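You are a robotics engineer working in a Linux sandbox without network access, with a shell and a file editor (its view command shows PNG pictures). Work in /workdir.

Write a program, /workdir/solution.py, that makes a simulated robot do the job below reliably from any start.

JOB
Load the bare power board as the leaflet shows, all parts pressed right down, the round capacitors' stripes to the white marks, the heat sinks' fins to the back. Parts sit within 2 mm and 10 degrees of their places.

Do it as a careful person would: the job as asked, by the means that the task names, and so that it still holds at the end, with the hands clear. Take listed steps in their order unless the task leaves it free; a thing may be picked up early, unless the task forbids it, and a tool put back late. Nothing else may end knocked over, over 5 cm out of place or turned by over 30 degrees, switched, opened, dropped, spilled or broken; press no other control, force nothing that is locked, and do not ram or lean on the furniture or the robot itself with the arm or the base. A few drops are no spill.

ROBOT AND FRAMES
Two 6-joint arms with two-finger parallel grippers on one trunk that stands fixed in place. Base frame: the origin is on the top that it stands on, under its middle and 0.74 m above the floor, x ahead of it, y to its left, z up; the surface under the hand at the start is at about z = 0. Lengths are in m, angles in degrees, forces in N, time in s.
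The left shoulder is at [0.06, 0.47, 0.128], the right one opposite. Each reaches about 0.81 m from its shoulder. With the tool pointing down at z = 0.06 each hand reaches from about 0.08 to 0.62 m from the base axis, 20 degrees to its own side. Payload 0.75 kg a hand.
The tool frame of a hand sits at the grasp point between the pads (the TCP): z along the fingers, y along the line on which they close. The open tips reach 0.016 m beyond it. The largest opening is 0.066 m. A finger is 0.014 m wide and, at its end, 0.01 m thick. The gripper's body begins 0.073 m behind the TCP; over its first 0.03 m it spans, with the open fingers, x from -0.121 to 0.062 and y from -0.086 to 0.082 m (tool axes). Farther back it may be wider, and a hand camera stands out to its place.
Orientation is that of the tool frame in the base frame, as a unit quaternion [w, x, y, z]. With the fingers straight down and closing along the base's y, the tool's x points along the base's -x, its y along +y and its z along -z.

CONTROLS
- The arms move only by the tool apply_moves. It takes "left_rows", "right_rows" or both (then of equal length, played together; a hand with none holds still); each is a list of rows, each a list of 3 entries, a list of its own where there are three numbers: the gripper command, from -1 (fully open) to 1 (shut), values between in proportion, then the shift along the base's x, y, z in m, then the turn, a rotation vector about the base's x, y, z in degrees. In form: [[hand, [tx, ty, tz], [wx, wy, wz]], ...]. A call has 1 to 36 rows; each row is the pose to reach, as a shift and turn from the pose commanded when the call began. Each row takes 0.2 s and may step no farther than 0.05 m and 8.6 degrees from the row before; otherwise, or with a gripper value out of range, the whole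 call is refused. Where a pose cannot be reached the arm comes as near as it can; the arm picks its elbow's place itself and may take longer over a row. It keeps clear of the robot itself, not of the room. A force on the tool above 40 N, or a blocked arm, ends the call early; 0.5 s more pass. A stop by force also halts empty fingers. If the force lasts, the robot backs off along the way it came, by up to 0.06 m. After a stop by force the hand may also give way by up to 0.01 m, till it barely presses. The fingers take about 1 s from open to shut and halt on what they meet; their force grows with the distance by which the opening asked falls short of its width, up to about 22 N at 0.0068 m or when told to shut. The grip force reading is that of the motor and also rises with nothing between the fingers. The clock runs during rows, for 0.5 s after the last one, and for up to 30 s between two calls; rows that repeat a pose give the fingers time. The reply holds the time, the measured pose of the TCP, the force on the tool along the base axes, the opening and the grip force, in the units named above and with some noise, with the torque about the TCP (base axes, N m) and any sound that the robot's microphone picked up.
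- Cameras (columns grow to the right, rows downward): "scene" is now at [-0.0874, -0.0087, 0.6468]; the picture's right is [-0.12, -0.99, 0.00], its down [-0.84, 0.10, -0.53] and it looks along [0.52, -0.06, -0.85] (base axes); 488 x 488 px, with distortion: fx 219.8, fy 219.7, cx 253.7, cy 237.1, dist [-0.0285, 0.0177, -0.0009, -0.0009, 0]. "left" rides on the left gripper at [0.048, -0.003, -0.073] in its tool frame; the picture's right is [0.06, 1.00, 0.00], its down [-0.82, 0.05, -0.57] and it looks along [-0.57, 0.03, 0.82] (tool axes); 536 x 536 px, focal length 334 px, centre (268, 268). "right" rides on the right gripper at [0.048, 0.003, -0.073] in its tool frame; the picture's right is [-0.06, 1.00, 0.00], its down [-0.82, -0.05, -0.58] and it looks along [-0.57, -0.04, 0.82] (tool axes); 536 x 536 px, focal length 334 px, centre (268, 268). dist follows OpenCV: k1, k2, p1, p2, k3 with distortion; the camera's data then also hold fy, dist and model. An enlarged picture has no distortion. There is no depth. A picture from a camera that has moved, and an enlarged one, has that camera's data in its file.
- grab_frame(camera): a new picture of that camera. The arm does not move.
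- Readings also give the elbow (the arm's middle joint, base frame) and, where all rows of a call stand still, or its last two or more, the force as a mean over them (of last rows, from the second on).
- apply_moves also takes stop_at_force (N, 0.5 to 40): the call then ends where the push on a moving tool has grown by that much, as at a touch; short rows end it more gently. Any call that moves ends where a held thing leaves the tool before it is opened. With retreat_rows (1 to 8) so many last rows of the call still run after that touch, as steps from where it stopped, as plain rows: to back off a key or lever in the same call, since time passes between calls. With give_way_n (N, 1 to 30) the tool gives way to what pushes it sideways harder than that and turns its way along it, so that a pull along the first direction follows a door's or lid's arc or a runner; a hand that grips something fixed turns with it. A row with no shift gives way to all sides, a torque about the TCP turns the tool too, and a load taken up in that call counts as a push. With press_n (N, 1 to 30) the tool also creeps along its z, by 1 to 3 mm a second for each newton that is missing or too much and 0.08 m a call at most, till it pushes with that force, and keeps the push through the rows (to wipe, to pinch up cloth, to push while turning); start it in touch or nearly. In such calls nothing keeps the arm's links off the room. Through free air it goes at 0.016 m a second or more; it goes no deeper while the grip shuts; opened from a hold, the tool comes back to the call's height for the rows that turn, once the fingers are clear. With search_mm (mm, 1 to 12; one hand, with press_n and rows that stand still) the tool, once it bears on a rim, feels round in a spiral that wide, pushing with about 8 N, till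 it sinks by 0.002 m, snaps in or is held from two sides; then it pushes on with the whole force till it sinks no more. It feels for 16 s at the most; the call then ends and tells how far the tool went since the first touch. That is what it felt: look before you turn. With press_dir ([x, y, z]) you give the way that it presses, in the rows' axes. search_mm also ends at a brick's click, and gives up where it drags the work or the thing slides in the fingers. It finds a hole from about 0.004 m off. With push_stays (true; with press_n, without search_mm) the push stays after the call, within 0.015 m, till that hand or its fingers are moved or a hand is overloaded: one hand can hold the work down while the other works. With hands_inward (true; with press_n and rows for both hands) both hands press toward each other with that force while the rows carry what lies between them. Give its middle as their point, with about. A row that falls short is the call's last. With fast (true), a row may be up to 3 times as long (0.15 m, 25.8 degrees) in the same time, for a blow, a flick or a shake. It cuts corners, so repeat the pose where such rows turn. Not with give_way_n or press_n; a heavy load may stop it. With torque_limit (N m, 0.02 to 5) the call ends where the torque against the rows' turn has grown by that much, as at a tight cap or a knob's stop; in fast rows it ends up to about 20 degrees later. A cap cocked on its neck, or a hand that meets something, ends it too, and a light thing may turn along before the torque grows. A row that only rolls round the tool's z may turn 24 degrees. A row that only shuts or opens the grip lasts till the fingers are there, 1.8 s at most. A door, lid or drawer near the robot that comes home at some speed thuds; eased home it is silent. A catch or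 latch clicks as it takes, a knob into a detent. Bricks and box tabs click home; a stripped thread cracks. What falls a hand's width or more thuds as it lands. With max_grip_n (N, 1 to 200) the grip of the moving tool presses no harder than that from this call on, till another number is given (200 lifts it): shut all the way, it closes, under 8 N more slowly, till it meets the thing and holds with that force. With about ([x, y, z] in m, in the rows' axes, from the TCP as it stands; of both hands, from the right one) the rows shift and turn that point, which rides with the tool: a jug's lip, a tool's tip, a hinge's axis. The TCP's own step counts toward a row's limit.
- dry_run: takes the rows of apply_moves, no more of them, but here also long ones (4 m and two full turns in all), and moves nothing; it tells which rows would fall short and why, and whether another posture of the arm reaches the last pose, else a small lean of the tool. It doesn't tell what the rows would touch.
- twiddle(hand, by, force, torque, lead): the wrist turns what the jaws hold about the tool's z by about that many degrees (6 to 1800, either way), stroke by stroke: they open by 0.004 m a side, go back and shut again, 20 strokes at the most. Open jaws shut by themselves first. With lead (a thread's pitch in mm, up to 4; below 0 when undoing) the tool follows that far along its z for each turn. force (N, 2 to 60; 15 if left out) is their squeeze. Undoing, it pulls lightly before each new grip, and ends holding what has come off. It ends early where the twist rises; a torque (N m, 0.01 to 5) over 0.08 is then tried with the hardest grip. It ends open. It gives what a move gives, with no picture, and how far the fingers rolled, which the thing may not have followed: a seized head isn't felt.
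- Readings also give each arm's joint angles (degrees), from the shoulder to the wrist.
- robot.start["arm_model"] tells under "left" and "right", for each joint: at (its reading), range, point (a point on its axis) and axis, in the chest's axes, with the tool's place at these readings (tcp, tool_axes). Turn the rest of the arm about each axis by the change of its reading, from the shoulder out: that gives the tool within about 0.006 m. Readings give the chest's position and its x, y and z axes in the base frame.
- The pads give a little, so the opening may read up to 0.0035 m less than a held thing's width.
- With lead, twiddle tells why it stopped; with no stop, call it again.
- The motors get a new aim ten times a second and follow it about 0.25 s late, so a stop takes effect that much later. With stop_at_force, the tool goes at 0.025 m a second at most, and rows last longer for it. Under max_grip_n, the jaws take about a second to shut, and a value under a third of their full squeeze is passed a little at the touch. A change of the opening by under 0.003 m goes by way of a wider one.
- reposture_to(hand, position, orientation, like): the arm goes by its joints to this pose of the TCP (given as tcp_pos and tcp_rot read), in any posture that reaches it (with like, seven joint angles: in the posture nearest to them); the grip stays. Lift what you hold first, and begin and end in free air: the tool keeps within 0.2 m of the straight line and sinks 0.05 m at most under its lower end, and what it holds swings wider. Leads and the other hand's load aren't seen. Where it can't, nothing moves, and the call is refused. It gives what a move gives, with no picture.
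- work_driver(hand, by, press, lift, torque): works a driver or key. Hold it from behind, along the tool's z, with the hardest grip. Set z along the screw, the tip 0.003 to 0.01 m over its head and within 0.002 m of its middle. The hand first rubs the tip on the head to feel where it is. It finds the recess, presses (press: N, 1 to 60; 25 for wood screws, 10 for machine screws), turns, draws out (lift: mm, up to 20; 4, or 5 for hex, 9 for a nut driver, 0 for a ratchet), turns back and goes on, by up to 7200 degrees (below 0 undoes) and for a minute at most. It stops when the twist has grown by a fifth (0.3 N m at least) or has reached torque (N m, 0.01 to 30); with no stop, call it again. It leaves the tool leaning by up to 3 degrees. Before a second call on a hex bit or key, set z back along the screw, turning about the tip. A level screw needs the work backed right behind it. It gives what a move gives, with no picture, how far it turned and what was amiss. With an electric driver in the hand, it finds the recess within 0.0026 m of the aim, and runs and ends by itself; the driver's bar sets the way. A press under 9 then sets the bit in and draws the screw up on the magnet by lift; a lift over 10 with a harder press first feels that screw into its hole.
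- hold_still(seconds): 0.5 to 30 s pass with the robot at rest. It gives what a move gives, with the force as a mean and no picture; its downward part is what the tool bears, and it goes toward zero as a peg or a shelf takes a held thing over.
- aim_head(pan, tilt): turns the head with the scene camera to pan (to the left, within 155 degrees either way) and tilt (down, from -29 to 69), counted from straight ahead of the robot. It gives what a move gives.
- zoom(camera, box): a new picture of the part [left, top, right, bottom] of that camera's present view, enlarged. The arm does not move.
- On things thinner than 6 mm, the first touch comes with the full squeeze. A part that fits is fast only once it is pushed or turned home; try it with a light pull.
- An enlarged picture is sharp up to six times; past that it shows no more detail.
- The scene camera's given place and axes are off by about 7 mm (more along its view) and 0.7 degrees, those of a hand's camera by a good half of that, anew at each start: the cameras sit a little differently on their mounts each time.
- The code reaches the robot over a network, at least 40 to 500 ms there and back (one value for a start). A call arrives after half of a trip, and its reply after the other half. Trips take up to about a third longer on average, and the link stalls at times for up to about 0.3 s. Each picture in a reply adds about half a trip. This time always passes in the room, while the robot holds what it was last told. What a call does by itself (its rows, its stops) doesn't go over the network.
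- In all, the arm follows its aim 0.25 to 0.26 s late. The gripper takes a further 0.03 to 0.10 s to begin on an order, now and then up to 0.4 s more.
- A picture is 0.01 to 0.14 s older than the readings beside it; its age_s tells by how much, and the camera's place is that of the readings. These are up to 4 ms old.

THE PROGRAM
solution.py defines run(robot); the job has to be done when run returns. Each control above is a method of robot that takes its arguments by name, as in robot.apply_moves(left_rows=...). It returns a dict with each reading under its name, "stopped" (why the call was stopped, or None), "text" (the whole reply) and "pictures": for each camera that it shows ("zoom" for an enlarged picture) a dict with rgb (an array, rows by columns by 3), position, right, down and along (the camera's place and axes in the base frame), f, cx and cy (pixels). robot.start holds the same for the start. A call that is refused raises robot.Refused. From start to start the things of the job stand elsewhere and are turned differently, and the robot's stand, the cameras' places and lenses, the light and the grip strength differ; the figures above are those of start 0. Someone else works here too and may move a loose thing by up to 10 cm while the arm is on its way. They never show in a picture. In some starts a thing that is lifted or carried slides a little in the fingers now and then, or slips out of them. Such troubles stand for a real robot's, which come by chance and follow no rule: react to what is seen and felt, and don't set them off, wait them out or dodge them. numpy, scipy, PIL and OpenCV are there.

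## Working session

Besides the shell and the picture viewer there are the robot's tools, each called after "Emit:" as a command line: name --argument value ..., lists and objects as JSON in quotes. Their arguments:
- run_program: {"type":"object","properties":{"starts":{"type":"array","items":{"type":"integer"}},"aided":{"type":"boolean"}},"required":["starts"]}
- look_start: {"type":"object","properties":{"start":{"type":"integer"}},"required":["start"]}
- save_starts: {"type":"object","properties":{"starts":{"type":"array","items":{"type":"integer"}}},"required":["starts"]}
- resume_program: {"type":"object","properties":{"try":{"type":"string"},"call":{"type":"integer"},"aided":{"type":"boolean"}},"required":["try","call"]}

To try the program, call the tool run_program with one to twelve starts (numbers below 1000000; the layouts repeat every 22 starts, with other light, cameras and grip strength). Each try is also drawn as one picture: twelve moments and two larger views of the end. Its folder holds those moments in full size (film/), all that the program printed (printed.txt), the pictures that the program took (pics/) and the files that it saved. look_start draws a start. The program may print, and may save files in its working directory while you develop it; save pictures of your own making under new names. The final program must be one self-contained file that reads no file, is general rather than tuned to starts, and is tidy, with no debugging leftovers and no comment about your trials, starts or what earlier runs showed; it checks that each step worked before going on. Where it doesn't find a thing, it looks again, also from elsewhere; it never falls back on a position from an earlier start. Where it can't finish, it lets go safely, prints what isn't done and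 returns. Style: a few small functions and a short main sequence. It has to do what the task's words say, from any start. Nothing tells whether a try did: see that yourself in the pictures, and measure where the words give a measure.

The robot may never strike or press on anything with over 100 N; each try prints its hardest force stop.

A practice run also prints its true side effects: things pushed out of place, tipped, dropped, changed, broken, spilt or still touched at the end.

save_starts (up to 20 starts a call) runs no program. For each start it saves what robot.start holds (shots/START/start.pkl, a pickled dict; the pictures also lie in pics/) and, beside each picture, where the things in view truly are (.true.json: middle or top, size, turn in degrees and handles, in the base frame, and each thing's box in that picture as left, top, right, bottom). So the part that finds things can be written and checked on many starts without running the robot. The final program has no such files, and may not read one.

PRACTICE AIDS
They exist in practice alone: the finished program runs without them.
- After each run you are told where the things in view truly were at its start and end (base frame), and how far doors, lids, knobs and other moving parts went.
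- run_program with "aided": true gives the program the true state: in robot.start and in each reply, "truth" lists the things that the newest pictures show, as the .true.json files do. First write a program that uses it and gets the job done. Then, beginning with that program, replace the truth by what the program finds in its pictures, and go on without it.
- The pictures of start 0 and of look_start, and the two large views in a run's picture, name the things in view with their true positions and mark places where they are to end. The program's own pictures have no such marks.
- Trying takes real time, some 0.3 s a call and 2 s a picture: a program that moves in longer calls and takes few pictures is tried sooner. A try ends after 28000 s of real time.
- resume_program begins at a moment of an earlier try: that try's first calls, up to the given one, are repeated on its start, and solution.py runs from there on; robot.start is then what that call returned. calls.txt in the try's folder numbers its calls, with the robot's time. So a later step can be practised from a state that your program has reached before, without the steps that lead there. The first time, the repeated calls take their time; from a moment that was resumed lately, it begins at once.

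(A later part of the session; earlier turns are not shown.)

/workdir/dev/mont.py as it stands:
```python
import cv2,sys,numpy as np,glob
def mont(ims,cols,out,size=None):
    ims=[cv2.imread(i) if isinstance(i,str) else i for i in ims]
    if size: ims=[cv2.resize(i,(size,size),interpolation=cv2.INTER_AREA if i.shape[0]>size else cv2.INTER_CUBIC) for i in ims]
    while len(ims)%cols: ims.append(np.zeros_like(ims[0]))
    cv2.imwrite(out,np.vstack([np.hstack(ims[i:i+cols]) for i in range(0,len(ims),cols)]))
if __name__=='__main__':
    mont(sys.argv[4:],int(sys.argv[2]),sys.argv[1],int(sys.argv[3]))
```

```bash
cd /workdir && ls -la . src dev runs | head -120 && cat src/00_head.py src/10_shapes.py
```

```text
.:
total 40
drwxr-xr-x  8 agent agent 4096 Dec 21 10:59 .
drwxr-xr-x 22 root  root  4096 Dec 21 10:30 ..
drwxr-xr-x  3 agent agent 4096 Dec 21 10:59 dev
drwxr-xr-x  2 agent agent 4096 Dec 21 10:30 pics
drwxr-xr-x 17 agent agent 4096 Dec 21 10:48 runs
drwxr-xr-x 22 agent agent 4096 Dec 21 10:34 shots
-rw-r--r--  1 agent agent 2242 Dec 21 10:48 solution.py
drwxr-xr-x  2 agent agent 4096 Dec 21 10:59 src
drwxr-xr-x  3 agent agent 4096 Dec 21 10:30 start0

dev:
total 44
drwxr-xr-x 3 agent agent 4096 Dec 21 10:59 .
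drwxr-xr-x 8 agent agent 4096 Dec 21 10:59 ..
drwxr-xr-x 2 agent agent 4096 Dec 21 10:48 __pycache__
-rw-r--r-- 1 agent agent 2185 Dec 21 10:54 cal0.py
-rw-r--r-- 1 agent agent 2976 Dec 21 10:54 cal1.py
-rw-r--r-- 1 agent agent 2193 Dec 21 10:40 ex.py
-rw-r--r-- 1 agent agent 1487 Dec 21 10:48 kin0.py
-rw-r--r-- 1 agent agent 4092 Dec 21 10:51 lay.py
-rw-r--r-- 1 agent agent  819 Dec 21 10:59 lib.py
-rw-r--r-- 1 agent agent  502 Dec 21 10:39 mont.py
-rw-r--r-- 1 agent agent 1254 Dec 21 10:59 t_fit.py

runs:
total 68
drwxr-xr-x 17 agent agent 4096 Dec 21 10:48 .
drwxr-xr-x  8 agent agent 4096 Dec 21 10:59 ..
drwxr-xr-x  3 agent agent 4096 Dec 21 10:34 002_start1
drwxr-xr-x  4 agent agent 4096 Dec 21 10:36 003_start0
drwxr-xr-x  4 agent agent 4096 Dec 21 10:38 004_start0
drwxr-xr-x  4 agent agent 4096 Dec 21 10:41 005_start1
drwxr-xr-x  4 agent agent 4096 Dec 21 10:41 005_start2
drwxr-xr-x  4 agent agent 4096 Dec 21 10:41 005_start5
drwxr-xr-x  4 agent agent 4096 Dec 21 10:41 005_start9
drwxr-xr-x  4 agent agent 4096 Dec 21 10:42 006_start1
drwxr-xr-x  4 agent agent 4096 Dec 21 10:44 006_start2
drwxr-xr-x  4 agent agent 4096 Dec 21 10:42 006_start5
drwxr-xr-x  4 agent agent 4096 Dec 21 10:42 006_start9
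drwxr-xr-x  4 agent agent 4096 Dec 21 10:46 007_start6
drwxr-xr-x  4 agent agent 4096 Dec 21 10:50 008_start1
drwxr-xr-x  4 agent agent 4096 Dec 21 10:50 008_start16
drwxr-xr-x  4 agent agent 4096 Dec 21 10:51 008_start8

src:
total 40
drwxr-xr-x 2 agent agent  4096 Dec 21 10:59 .
drwxr-xr-x 8 agent agent  4096 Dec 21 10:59 ..
-rw-r--r-- 1 agent agent  3594 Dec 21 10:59 00_head.py
-rw-r--r-- 1 agent agent  9056 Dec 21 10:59 10_shapes.py
-rw-r--r-- 1 agent agent 13267 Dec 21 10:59 20_vision.py
"""Loads the bare power board as its leaflet shows.

The hand cameras are first calibrated on the board's print. Every part is then found by fitting
its shape to pictures, picked up, passed between the hands until it is held the right way up,
guided into its holes by sight, pressed home and checked. Lengths are in mm, angles in radians,
poses are 4x4 matrices. A part's frame has its origin in the middle of its seat, z up.
"""
from collections import namedtuple
from functools import cached_property, lru_cache
from itertools import product

import cv2
import numpy as np
from scipy.optimize import least_squares
from scipy.spatial import ConvexHull
from scipy.spatial.distance import cdist
from scipy.spatial.transform import Rotation

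cv2.setNumThreads(1)
X, Y, Z = np.eye(3)
DEG = np.pi / 180
norm = np.linalg.norm


class Trouble(Exception):
    """A step did not work."""


# ---------------------------------------------------------------- geometry

def pose(rotation=np.eye(3), place=(0, 0, 0)):
    rotation, place = np.asarray(rotation, float), np.asarray(place, float)
    T = np.zeros(np.broadcast_shapes(rotation.shape[:-2], place.shape[:-1]) + (4, 4))
    T[..., :3, :3], T[..., :3, 3], T[..., 3, 3] = rotation, place, 1
    return T


def shift(vector):
    return pose(place=vector)


def spin(axis, angle):
    """Rotation matrices about a coordinate axis (0, 1, 2)."""
    angle = np.asarray(angle, float)
    R = np.zeros(angle.shape + (3, 3))
    i, j = (axis + 1) % 3, (axis + 2) % 3
    R[..., axis, axis] = 1
    R[..., i, i] = R[..., j, j] = np.cos(angle)
    R[..., j, i] = np.sin(angle)
    R[..., i, j] = -np.sin(angle)
    return R


def turn(rotvec, about=(0, 0, 0)):
    R = cv2.Rodrigues(np.array(rotvec, float))[0]
    return pose(R, about - R @ about)


def nudge(x):
    return shift(x[3:]) @ turn(x[:3])


def rotvec(T):
    return Rotation.from_matrix(T[..., :3, :3]).as_rotvec()


def inv(T):
    R = np.swapaxes(T[..., :3, :3], -1, -2)
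    return pose(R, -(R @ T[..., :3, 3:])[..., 0])


def apply(T, points):
    points = np.asarray(points, float)
    if points.ndim == 1:
        return T[..., :3, :3] @ points + T[..., :3, 3]
    return points @ np.swapaxes(T[..., :3, :3], -1, -2) + T[..., None, :3, 3]


def unit(v):
    return v / (norm(v, axis=-1, keepdims=True) + 1e-12)


def cross(a, b):
    return a[..., [1, 2, 0]] * b[..., [2, 0, 1]] - a[..., [2, 0, 1]] * b[..., [1, 2, 0]]


def facing(z):
    """A rotation whose z axis is the given direction."""
    x = unit(cross(X if abs(z[0]) < 0.8 else Y, z))
    return np.stack([x, cross(z, x), z], 1)


def directions(n):
    """Evenly spread unit vectors."""
    z = 1 - (2 * np.arange(n) + 1) / n
    angle = np.arange(n) * np.pi * (3 - 5 ** 0.5)
    return np.c_[np.sqrt(1 - z * z) * np.cos(angle), np.sqrt(1 - z * z) * np.sin(angle), z]


def hull_planes(corners):
    return np.unique(ConvexHull(corners).equations.round(5), axis=0)


def blocked(points, eye, solids, slack=0.0):
    """Which points are hidden from the eye by convex solids, each given by its planes."""
    planes = np.concatenate(solids).astype(np.float32)
    first = np.cumsum([0] + [len(s) for s in solids[:-1]])
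    here = planes[:, :3] @ points.T.astype(np.float32) + (planes[:, 3:] + slack)
    rate = (planes[:, :3] @ eye + planes[:, 3] + slack).astype(np.float32)[:, None] - here
    t = -here / np.where(rate == 0, 1e-9, rate)
    enter = np.maximum.reduceat(np.where(rate < 0, t, 0), first).clip(0)
    leave = np.minimum.reduceat(np.where(rate >= 0, t, 1), first).clip(None, 1)
    return (enter < leave).any(0)
# ---------------------------------------------------------------- the parts' shapes

Piece = namedtuple("Piece", "corners colour mark", defaults=[False])
PIN = 5.0


def block(x, y, z, colour, bevel=0.0, mark=False):
    """A box with bevelled edges; each extent is a (low, high) pair or a width about zero."""
    low, high = np.array([e if np.ndim(e) else (-e / 2, e / 2) for e in (x, y, z)], float).T
    signs = np.array(list(product((-1, 1), repeat=3)))
    corners = [(low + high) / 2 + signs * ((high - low) / 2 - bevel * (1 - axis)) for axis in (X, Y, Z)]
    return Piece(np.concatenate(corners), colour, mark)


def lathe(profile, colour, axis=2, at=(0, 0, 0), arc=np.pi, sides=32, mark=False):
    """A round body from (radius, height) pairs; with an arc, only the sector about +x."""
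    angles = np.linspace(-arc, arc, max(3, round(sides * arc / np.pi)) + 1)
    points = np.array([(r * np.cos(a), r * np.sin(a), h) for r, h in profile for a in angles])
    return Piece(np.roll(points, axis + 1, axis=1) + at, colour, mark)


def cut(piece, axis, level):
    """The piece flattened where it comes closer to zero than the level."""
    corners = piece.corners.copy()
    corners[:, axis] = np.sign(level) * np.maximum(np.sign(level) * corners[:, axis], abs(level))
    return piece._replace(corners=corners)


def pins(x, y=0.0, radius=0.6):
    profile = [(0.15, -PIN), (radius, 1.5 - PIN), (radius, 0)]
    spots = product((-x, x), {-y, y})
    return [lathe(profile, "pin", at=(a, b, 0), sides=8) for a, b in spots]


def header(length, colour):
    return [block(length, 10, (0, 3.5), colour, 0.6),
            block(length, 10, (3.5, 13), colour, 0.3),
            block(length - 2.8, 7.2, (12, 13.05), "hollow", mark=True)]


def can(radius, height, colour, stripe):
    r, h = radius, height
    return [lathe([(r - 0.6, 0), (r, 0.6), (r, 2), (r - 0.5, 2.6)], colour),
            lathe([(r - 0.5, 2.6), (r, 3.6), (r, h - 1), (r - 1, h)], colour),
            lathe([(r * 0.6, 4), (r + 0.1, 4), (r + 0.1, h - 1), (r - 0.95, h + 0.1), (r * 0.6, h + 0.1)],
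                  "white", arc=stripe * DEG, mark=True),
            lathe([(r * 0.62, h - 1), (r * 0.62, h + 0.15)], "metal", mark=True)]


def transformer(length, width, height, core, tape, coil, colour):
    coil_length, coil_width, coil_low, coil_high = coil
    winding = block(coil_length, coil_width, (coil_low, coil_high), colour, 2.0)
    return [block(length, width, (0, 4), "black", 0.7),
            block(length, core, (4, height), "black", 0.7),
            block(length + 0.2, tape, (4, height + 0.1), colour, 0.3, mark=True),
            cut(winding, 1, core / 2), cut(winding, 1, -core / 2)]


def line_choke():
    coils = [lathe([(4, 5), (7.5, 8), (7.5, 21), (5.5, 23)], "copper", sides=16) for _ in (0, 1)]
    coils = [c._replace(corners=c.corners * (0.68, 1, 1) + (x, 0, 0)) for c, x in zip(coils, (-5.5, 5.5))]
    return [block(26, 18, (0, 4), "black", 0.7), block(24, 8, (4, 25), "black", 0.7),
            *[cut(c, 1, side) for c in coils for side in (-4, 4)]]


def ring_choke():
    middle = (0, 0, 15)
    return [block(24, 14, (0, 3.5), "black", 0.7),
            lathe([(9, -5.5), (11, -4), (11.8, -1.5), (11.8, 1.5), (11, 4), (9, 5.5)], "copper", 1, middle),
            lathe([(4.5, -5.6), (4.5, 5.6)], "hollow", 1, middle, sides=16)]


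def heat_sink():
    fins = [block((x - 0.65, x + 0.65), (1.5, 10.5), (0, 30), "metal") for x in np.linspace(-22.35, 22.35, 8)]
    return [block(46, 3, (0, 30), "metal"), *fins, block(10, (-6, -1.5), (0.3, 16), "black", 0.5),
            lathe([(2.3, -6.8), (2.3, -6)], "metal", 1, (0, 0, 12), sides=16)]


def fuse():
    caps = [lathe([(3.15, side * 9.5), (3.15, side * 15)], "metal", 0, sides=16) for side in (-1, 1)]
    return [lathe([(3, -9.5), (3, 9.5)], "white", 0, sides=16), *caps]


def cover():
    return [block(38, 14, (0, 13), "green", 0.6), block(35, 11, (-0.05, 1), "hollow", mark=True)]


class Shape:
    """Convex pieces, with samples of their edges and faces for fitting to pictures."""

    def __init__(self, pieces):
        self.pieces = pieces
        self.solids = [hull_planes(p.corners) for p in pieces]
        self.corners = np.concatenate([p.corners for p in pieces])
        body = np.concatenate([p.corners for p in pieces if p.colour != "pin"])
        self.middle = (body.min(0) + body.max(0)) / 2
        self.half = np.ptp(body, axis=0) / 2
        self.radius = norm(self.corners - self.middle, axis=1).max()
        self.colours = sorted({p.colour for p in pieces})

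    def depth_in(self, points, k):
        return -(points @ self.solids[k][:, :3].T + self.solids[k][:, 3]).max(1)

    def edges_of(self, k):
        """Rows of point, tangent, both faces' normals, weight as an outline, weight as a crease."""
        piece, rows = self.pieces[k], []
        hull = ConvexHull(piece.corners)
        for face, others in enumerate(hull.neighbors):
            for corner, other in enumerate(others):
                n1, n2 = hull.equations[[face, other], :3]
                if other > face and n1 @ n2 < 0.9995:
                    a, b = piece.corners[np.delete(hull.simplices[face], corner)]
                    count = int(norm(b - a) / 0.9) + 1
                    step = norm(b - a) / count * (1.5 if piece.colour == "pin" else 1)
                    crease = 0 if n1 @ n2 > 0.8 or piece.colour == "pin" else 0.2 if n1 @ n2 > 0.5 else 0.45
                    crease = 1 if piece.mark and n1 @ n2 < 0.3 else crease
                    rows += [[*(a + (b - a) * (i + 0.5) / count), *unit(b - a), *n1, *n2, step, step * crease]
                             for i in range(count)]
        rows = np.array(rows)
        for j, other in enumerate(self.pieces):
            if j != k:
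                depth = self.depth_in(rows[:, :3], j)
                rows[depth > 0.04, 12:] = 0
                rows[depth > -0.2, 12:] *= 0.3 if other.colour == piece.colour else 1
        return rows[rows[:, 12] > 0]

    def faces_of(self, k):
        """Rows of point, normal times area, colour number."""
        piece, rng = self.pieces[k], np.random.default_rng(0)
        hull = ConvexHull(piece.corners)
        corners = piece.corners[hull.simplices]
        area = norm(cross(corners[:, 1] - corners[:, 0], corners[:, 2] - corners[:, 0]), axis=1) / 2
        count = int(area.sum() / 4) + 1
        face = np.searchsorted(np.cumsum(area), (np.arange(count) + 0.5) / count * area.sum())
        points = np.einsum("ni,nij->nj", rng.dirichlet([1, 1, 1], count), corners[face])
        rows = np.c_[points, hull.equations[face, :3] * area.sum() / count,
                     np.full(count, self.colours.index(piece.colour))]
        buried = [self.depth_in(points, j) > -0.01 for j in range(len(self.pieces)) if j != k]
        return rows[~np.any(buried, axis=0)]

    @cached_property
    def edges(self):
        return np.concatenate([self.edges_of(k) for k in range(len(self.pieces))])

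    @cached_property
    def faces(self):
        return np.concatenate([self.faces_of(k) for k in range(len(self.pieces))])

    def edges_from(self, eye):
        """Points, tangents and weights of the edges that show from an eye in the shape's frame."""
        rows = self.edges
        sight = eye - rows[:, :3]
        front1, front2 = (rows[:, 6:9] * sight).sum(1) > 0, (rows[:, 9:12] * sight).sum(1) > 0
        weight = np.where(front1 != front2, rows[:, 12], rows[:, 13] * front1)
        rows, weight = rows[weight > 0], weight[weight > 0]
        shown = ~blocked(rows[:, :3], eye, self.solids, 0.12)
        rows, weight = rows[shown], weight[shown]
        return rows[:, :3], rows[:, 3:6], weight * norm(cross(rows[:, 3:6], unit(eye - rows[:, :3])), axis=1)

    def faces_from(self, eye):
        """Points, apparent areas and colour numbers of the faces that show from an eye."""
        area = (self.faces[:, 3:6] * unit(eye - self.faces[:, :3])).sum(1)
        rows, area = self.faces[area > 0], area[area > 0]
        shown = ~blocked(rows[:, :3], eye, self.solids, 0.03)
        return rows[shown, :3], area[shown], rows[shown, 6].astype(int)


SHAPES = {name: Shape(pieces) for name, pieces in {
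    "fuse": fuse(),
    "fuse cover": cover(),
    "output header": header(28, "white") + pins(10),
    "mains header": header(16, "orange") + pins(4),
    "bridge rectifier": [block(22, 6, (0, 19), "black", 0.9)] + pins(7.55),
    "relay": [block(20, 16, (0, 17), "teal", 0.9)] + pins(6.25),
    "mains capacitor": [block(26, 11, (0, 19), "yellow", 1.0)] + pins(11.25),
    "ring choke": ring_choke() + pins(6.25),
    "line choke": line_choke() + pins(7.5),
    "output capacitor": can(8, 25, "blue", 33) + pins(3.75, radius=0.5),
    "standby transformer": transformer(24, 20, 20, 8.4, 4.4, (17, 19, 5, 17), "red") + pins(7.5, 7),
    "main transformer": transformer(40, 34, 30, 14, 8, (30, 31, 5, 25), "yellow") + pins(12.5, 13),
    "heat sink": heat_sink() + pins(19, radius=0.9),
    "reservoir capacitor": can(12.5, 35, "brown", 27) + pins(5),
}.items()}
```

```bash
cd /workdir && cat src/20_vision.py dev/lib.py dev/t_fit.py
```

```text
# ---------------------------------------------------------------- fitting shapes to pictures

HUES = {"yellow": (50, 10, 0.45), "orange": (20, 9, 0.55), "copper": (22, 12, 0.4), "red": (2, 9, 0.47),
        "brown": (12, 14, 0.27), "blue": (224, 16, 0.36), "teal": (177, 14, 0.42), "green": (135, 20, 0.36),
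        "foam": (348, 18, 0.17), "board": (32, 9, 0.5)}


def soft(x):
    return 0.5 + 0.5 * np.tanh(x)


def sample(image, pixels):
    """Values of an image at an array of (column, row) positions."""
    flat = pixels.astype(np.float32).reshape(len(pixels), -1, 2)
    return cv2.remap(image, flat, None, cv2.INTER_LINEAR).reshape(pixels.shape[:-1] + image.shape[2:])


def likeness(hsv, colour):
    """How well pixels agree with a named colour, from 0 to 1."""
    hue, saturation, value = np.moveaxis(hsv, -1, 0)
    if colour in HUES:
        middle, spread, least = HUES[colour]
        off = (hue - middle + 180) % 360 - 180
        return np.exp(-0.5 * (off / spread) ** 4) * soft((saturation - least) / 0.08)
    grey = soft((0.33 - saturation * np.minimum(1, value / 0.2)) / 0.06)
    if colour == "black":
        return grey * soft((0.42 - value) / 0.1)
    if colour == "white":
        return grey * soft((value - 0.27) / 0.07)
    return grey if colour == "metal" else np.ones_like(hue)


def colour_gain(hsv, colour):
    """Evidence per mm2: a bright colour speaks for a shape, a grey can only speak against it."""
    return 0.1 * (likeness(hsv, colour) - (0.45 if colour in HUES else 1))


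class View:
    """A picture with its camera's pose and the convex things known to block its sight."""

    def __init__(self, rgb, focal, centre, camera, screens=()):
        self.rgb, self.focal, self.centre = rgb, focal, np.array(centre)
        self.camera, self.screens = camera, list(screens)

    @property
    def eye(self):
        return self.camera[:3, 3]

    def project(self, points):
        local = (points - self.eye) @ self.camera[:3, :3]
        return self.centre + self.focal * local[..., :2] / np.maximum(local[..., 2:], 1e-3)

    def rays(self, pixels):
        flat = (np.asarray(pixels, float) - self.centre) / self.focal
        return unit(np.insert(flat, 2, 1, axis=-1) @ self.camera[:3, :3].T)

    def on_level(self, pixels, height):
        rays = self.rays(pixels)
        return self.eye + rays * (height - self.eye[2]) / np.minimum(rays[..., 2:], -1e-3)

    def shows(self, points, margin=3):
        pixels = self.project(points)
        inside = ((pixels > margin) & (pixels < len(self.rgb) - 1 - margin)).all(-1)
        return inside & ~blocked(points, self.eye, self.screens) if self.screens else inside

    @cached_property
    def hsv(self):
        return cv2.cvtColor(cv2.GaussianBlur(self.rgb.astype(np.float32) / 255, (0, 0), 1), cv2.COLOR_RGB2HSV)

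    @cached_property
    def slopes(self):
        """Column and row derivatives of log colour, scaled so that a step reads as its height."""
        log = cv2.GaussianBlur(np.log(self.rgb.astype(np.float32) + 25), (0, 0), 1.1)
        return [cv2.Sobel(log, -1, *order, scale=0.25) for order in ((1, 0), (0, 1))]

    def contrast(self, pixels, normals):
        """Strength of the edges that run across the normals."""
        dx, dy = (sample(s, pixels) for s in self.slopes)
        nx, ny = normals[..., :1].astype(np.float32), normals[..., 1:].astype(np.float32)
        across, along = dx * nx + dy * ny, dx * ny - dy * nx
        return np.sqrt(np.maximum(np.einsum("...c,...c", across, across) - 3 * np.einsum("...c,...c", along, along), 0))


def support(contrast):
    return contrast ** 2 / (contrast ** 2 + 0.06 ** 2)


def probe(view, points, tangents, reach, steps=10):
    """Pixels on short lines across the given edges, the lines' directions in the picture and in space."""
    pixels = view.project(points)
    along = unit(view.project(points + 0.1 * tangents) - pixels)
    normals = along[:, ::-1] * (-1, 1)
    scale = view.focal / ((points - view.eye) @ view.camera[:3, 2])
    offsets = np.linspace(-reach, reach, 2 * steps + 1)
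    lines = pixels[:, None] + normals[:, None] * (scale[:, None] * offsets)[..., None]
    flat = (pixels - view.centre) / view.focal
    ways = np.c_[normals, -(normals * flat).sum(1)] @ view.camera[:3, :3].T
    return lines, normals, ways


def best_peak(profiles, reach, quality):
    """Offset and merit of the best peak of each profile, the nearer ones being preferred."""
    offsets = np.linspace(-reach, reach, profiles.shape[1])
    left, middle, right = profiles[:, :-2], profiles[:, 1:-1], profiles[:, 2:]
    merit = quality(middle) * ((middle >= left) & (middle > right)) * np.exp(-2 * (offsets[1:-1] / reach) ** 2)
    row, k = np.arange(len(profiles)), merit.argmax(1)
    bend = np.minimum((left - 2 * middle + right)[row, k], -1e-6)
    fine = np.clip(0.5 * (left - right)[row, k] / bend, -0.5, 0.5)
    return offsets[k + 1] + fine * (offsets[1] - offsets[0]), merit[row, k]


def solve_step(jacobian, offsets, weights, scale, stiffness, pull):
    """A robust Gauss-Newton step; the prior has the given stiffness and wants the step `pull`."""
    x = np.zeros(jacobian.shape[1])
    for _ in range(3):
        w = weights / (1 + ((offsets - jacobian @ x) / scale) ** 2)
        x = np.linalg.solve(jacobian.T @ (jacobian * w[:, None]) + stiffness,
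                            jacobian.T @ (w * offsets) + stiffness @ pull)
    return x


def shown_edges(shape, T, view):
    points, tangents, weights = shape.edges_from(apply(inv(T), view.eye))
    keep = view.shows(apply(T, points))
    return points[keep], tangents[keep], weights[keep]


def refine(shape, T, views, reaches=(2.5, 2, 1.5, 1, 0.7, 0.5), stiffness=np.diag([3, 3, 3, 0.02, 0.02, 0.02])):
    """Moves a pose until the shape's edges lie on those in the views."""
    start = T
    for count, reach in enumerate(reaches):
        if count % 2 == 0:
            edges = [shown_edges(shape, T, view) for view in views]
        middle, rows = apply(T, shape.middle), []
        for view, (points, tangents, weights) in zip(views, edges):
            if len(points):
                points = apply(T, points)
                lines, normals, ways = probe(view, points, tangents @ T[:3, :3].T, reach)
                offsets, merit = best_peak(view.contrast(lines, normals[:, None]), reach,
                                           lambda c: support(c) * (0.6 + 0.4 * np.tanh(c / 0.4)))
                rows.append(np.c_[cross(points - middle, ways), ways, offsets, merit * weights])
        if not rows:
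            break
        rows = np.concatenate(rows)
        pull = np.r_[rotvec(start @ inv(T)), apply(start, shape.middle) - middle]
        x = solve_step(rows[:, :6], rows[:, 6], rows[:, 7], reach / 2.5, stiffness, pull)
        T = shift(x[3:]) @ turn(x[:3], middle) @ T
    return T


def judge(shape, T, views):
    """The evidence that the shape has this pose, and the share of its edges that are seen."""
    score, found, total = 0.0, 0.0, 1e-6
    for view in views:
        points, tangents, weights = shown_edges(shape, T, view)
        if len(points) < 5:
            continue
        lines, normals, _ = probe(view, apply(T, points), tangents @ T[:3, :3].T, 0.55, 5)
        merit = best_peak(view.contrast(lines, normals[:, None]), 0.55, support)[1]
        score, found, total = score + weights @ (merit - 0.35), found + weights @ merit, total + weights.sum()
        points, areas, colours = shape.faces_from(apply(inv(T), view.eye))
        points = apply(T, points)
        areas = areas * view.shows(points)
        column, row = view.project(points).round().astype(int).clip(0, len(view.rgb) - 1).T
        hsv = view.hsv[row, column]
        score += sum(areas[colours == k] @ colour_gain(hsv[colours == k], c) for k, c in enumerate(shape.colours))
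    return score, found / total


@lru_cache(maxsize=None)
def templates(shape):
    """Sparse outlines and colours of a shape from all sides, for the coarse search."""
    def spread(weights, count):
        return np.searchsorted(np.cumsum(weights), (np.arange(count) + 0.5) / count * weights.sum())

    result = []
    for sight in directions(200):
        R, eye = facing(sight).T, shape.middle - 200 * sight
        points, tangents, weights = shape.edges_from(eye)
        spots, areas, colours = shape.faces_from(eye)
        i, j = spread(weights, 56), spread(areas, 20)
        local = (np.r_[points[i], spots[j]] - shape.middle) @ R.T
        flat = (local[:, 0] + 1j * local[:, 1]) / (1 + local[:, 2] / 200)
        heading = tangents[i] @ R.T
        result.append((R, flat, np.arctan2(heading[:, 0], -heading[:, 1]), colours[j], weights.sum(), areas.sum()))
    return [np.array(column) for column in zip(*result)]


def evidence_maps(shape, view, frame, size):
    """Edge evidence in 12 directions, then colour evidence, on a 1 mm grid in the frame's x-y plane."""
    fine = (np.arange(5 * (2 * size + 1)) - 5 * size - 2) / 5
    grid = np.stack([*np.meshgrid(fine, fine), np.zeros((len(fine),) * 2)], -1)
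    flat = View(sample(view.rgb, view.project(grid @ frame[:3, :3].T + frame[:3, 3])), 1, (0, 0), frame)
    dx, dy = flat.slopes
    xx, yy, xy = (dx * dx).sum(-1), (dy * dy).sum(-1), (dx * dy).sum(-1)
    strength = support(np.sqrt(np.hypot(xx - yy, 2 * xy)) / 1.5)
    heading = np.arctan2(2 * xy, xx - yy)
    maps = []
    for angle in np.arange(12) * np.pi / 6:
        match = cv2.blur(strength * np.exp(4 * (np.cos(heading - angle) - 1)), (2, 2))
        near = cv2.dilate(match, np.ones((5, 5)))[2::5, 2::5]
        maps.append(0.5 * near + 0.5 * cv2.dilate(near, cv2.getStructuringElement(cv2.MORPH_CROSS, (3, 3))))
    maps += [colour_gain(flat.hsv[2::5, 2::5], colour) * 5 + 0.5 for colour in shape.colours]
    return (np.array(maps).clip(0, 1) * 255).astype(np.uint8)


def guesses(shape, view, place, slack, count):
    """The likeliest rough poses of a shape whose middle appears within slack of a place."""
    frame = pose(facing(unit(place - view.eye)), place)
    size = int(shape.radius * 1.1 + slack + 2)
    maps = evidence_maps(shape, view, frame, size)
    windows = np.lib.stride_tricks.sliding_window_view(maps, (2 * slack + 1,) * 2, axis=(1, 2))
    rotations, flat, heading, colours, length, area = templates(shape)
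    found = []
    for angle in np.arange(30) * np.pi / 15:
        at = flat * np.exp(1j * angle) + (size - slack) * (1 + 1j)
        layer = np.c_[np.round((heading + angle) / np.pi * 12).astype(int) % 12, colours + 12]
        values = windows[layer, at.imag.round().astype(int), at.real.round().astype(int)].reshape(*at.shape, -1)
        edge = values[:, :56].sum(1, dtype=np.uint16) / np.float32(56 * 255)
        tint = values[:, 56:].sum(1, dtype=np.uint16) / np.float32(20 * 255)
        score = (edge - 0.42) * length[:, None] + (tint - 0.5) / 5 * area[:, None]
        for k in np.argsort(-score.max(1))[:12]:
            row, column = divmod(score[k].argmax(), 2 * slack + 1)
            T = frame @ pose(spin(2, angle) @ rotations[k], (column - slack, row - slack, 0)) @ shift(-shape.middle)
            found.append((score[k].max(), T))
    return distinct(shape, found, count, 20 * DEG, 4)


def distinct(shape, scored, count, angle, distance):
    """The best poses of (score, pose) pairs, without near copies."""
    chosen = []
    for _, T in sorted(scored, key=lambda pair: -pair[0]):
        if not any(np.sum(T[:3, :3] * (U @ twin)[:3, :3]) > 1 + 2 * np.cos(angle)
                   and norm(apply(T, shape.middle) - apply(U, shape.middle)) < distance
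                   for U in chosen for twin in twins(shape)):
            chosen.append(T)
            if len(chosen) == count:
                break
    return chosen


@lru_cache(maxsize=None)
def twins(shape):
    """The turns that leave a shape looking the same."""
    if shape is SHAPES["fuse"]:
        return [turn(a * X) @ turn(b * Z) for a in np.arange(16) * np.pi / 8 for b in (0, np.pi)]
    one_way = ("heat sink", "output capacitor", "reservoir capacitor")
    return [np.eye(4)] + [turn(np.pi * Z)] * all(shape is not SHAPES[name] for name in one_way)


@lru_cache(maxsize=None)
def lookalikes(shape):
    """The turns that leave a shape's body in about the same space."""
    if shape in (SHAPES["output capacitor"], SHAPES["reservoir capacitor"]):
        turns = [spin(0, a) @ spin(2, b) for a in (0, np.pi) for b in np.arange(12) * np.pi / 6]
    else:
        turns = [R for R in Rotation.create_group("O").as_matrix() if abs(abs(R) @ shape.half - shape.half).max() < 3.6]
    return distinct(shape, [(0, pose(R, shape.middle - R @ shape.middle)) for R in turns], 24, 0.1, 1)


Fit = namedtuple("Fit", "score share pose")


def best_fit(shape, starts, views, **options):
    poses = [refine(shape, T, views, **options) for T in starts]
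    return max((Fit(*judge(shape, T, views), T) for T in poses), key=lambda fit: fit.score)


def locate(shape, views, place, slack=8):
    """The pose of a shape that lies near a place, whichever way up it is."""
    starts = [T for view in views for T in guesses(shape, view, place, slack, 16 // len(views))]
    fit = best_fit(shape, starts, views)
    return best_fit(shape, [fit.pose @ other for other in lookalikes(shape)], views)
import glob,os
os.environ.setdefault('OPENBLAS_NUM_THREADS','1')
for _f in sorted(glob.glob('/workdir/src/*.py')):
    exec(compile(open(_f).read(),_f,'exec'),globals())
import pickle,time,sys,json
np.set_printoptions(precision=2,suppress=True,linewidth=170)
from mont import mont
def draw(view,items,text=''):
    im=view.rgb[...,::-1].copy()
    for shape,T in items:
        p,t,w=shown_edges(shape,T,view)
        for q,ww in zip(view.project(apply(T,p)),w):
            cv2.circle(im,(int(q[0]*16),int(q[1]*16)),16,(0,255,0) if ww>0.45 else (255,0,255),-1,cv2.LINE_AA,4)
    cv2.putText(im,text,(5,22),0,0.7,(0,0,255),2)
    return im
def rawview(p):
    return View(p['rgb'],p['f'],(p['cx']-.5,p['cy']-.5),pose(cv2.Rodrigues(cv2.Rodrigues(np.stack([p['right'],p['down'],p['along']],1))[0])[0],p['position']*1e3))
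from lib import *
def items():
  out=[]
  for s in (1,2,5,9):
    L=pickle.load(open(f'/workdir/runs/006_start{s}/log.pkl','rb')); seen=[]
    for i,e in enumerate(L):
        if e['tag'].startswith('zoom'):
            k=e['key']
            if any(n==k['name'] and norm(np.array(c)-k['centre'])<0.02 for n,c in seen): continue
            seen.append((k['name'],k['centre'])); out.append((k['name'].replace('ceramic ',''),s,i,rawview(e['pic']),k))
  return sorted(out,key=lambda o:o[:3])
if __name__=='__main__':
  A=[];res={}
  for name,s,i,v,k in items():
    if len(sys.argv)>1 and not any(a in name for a in sys.argv[1:]): continue
    t=time.time(); sh=SHAPES[name]
    c=np.array(k['centre'])*1e3; place=v.eye+v.rays((268,268))*norm(c-v.eye)
    f=locate(sh,[v],place,16)
    tilt=np.degrees(np.arccos(f.pose[2,2])); res[name,s,i]=f
    txt=f"{s}/{i} {f.score:.0f} {f.share:.2f} t{tilt:.0f}/{k['tilt']} d{norm(apply(f.pose,sh.middle)-v.eye)-norm(c-v.eye):.0f}"
    print(name,txt,round(time.time()-t,1)) if abs(tilt-k['tilt'])>10 and name!='fuse' else 0
    A.append(draw(v,[(sh,f.pose)],txt))
  for j in range(0,len(A),24): mont(A[j:j+24],6,f'/tmp/p{j//24}.png',320)
  pickle.dump({k:tuple(f) for k,f in res.items()},open('/tmp/fits.pkl','wb'))
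```

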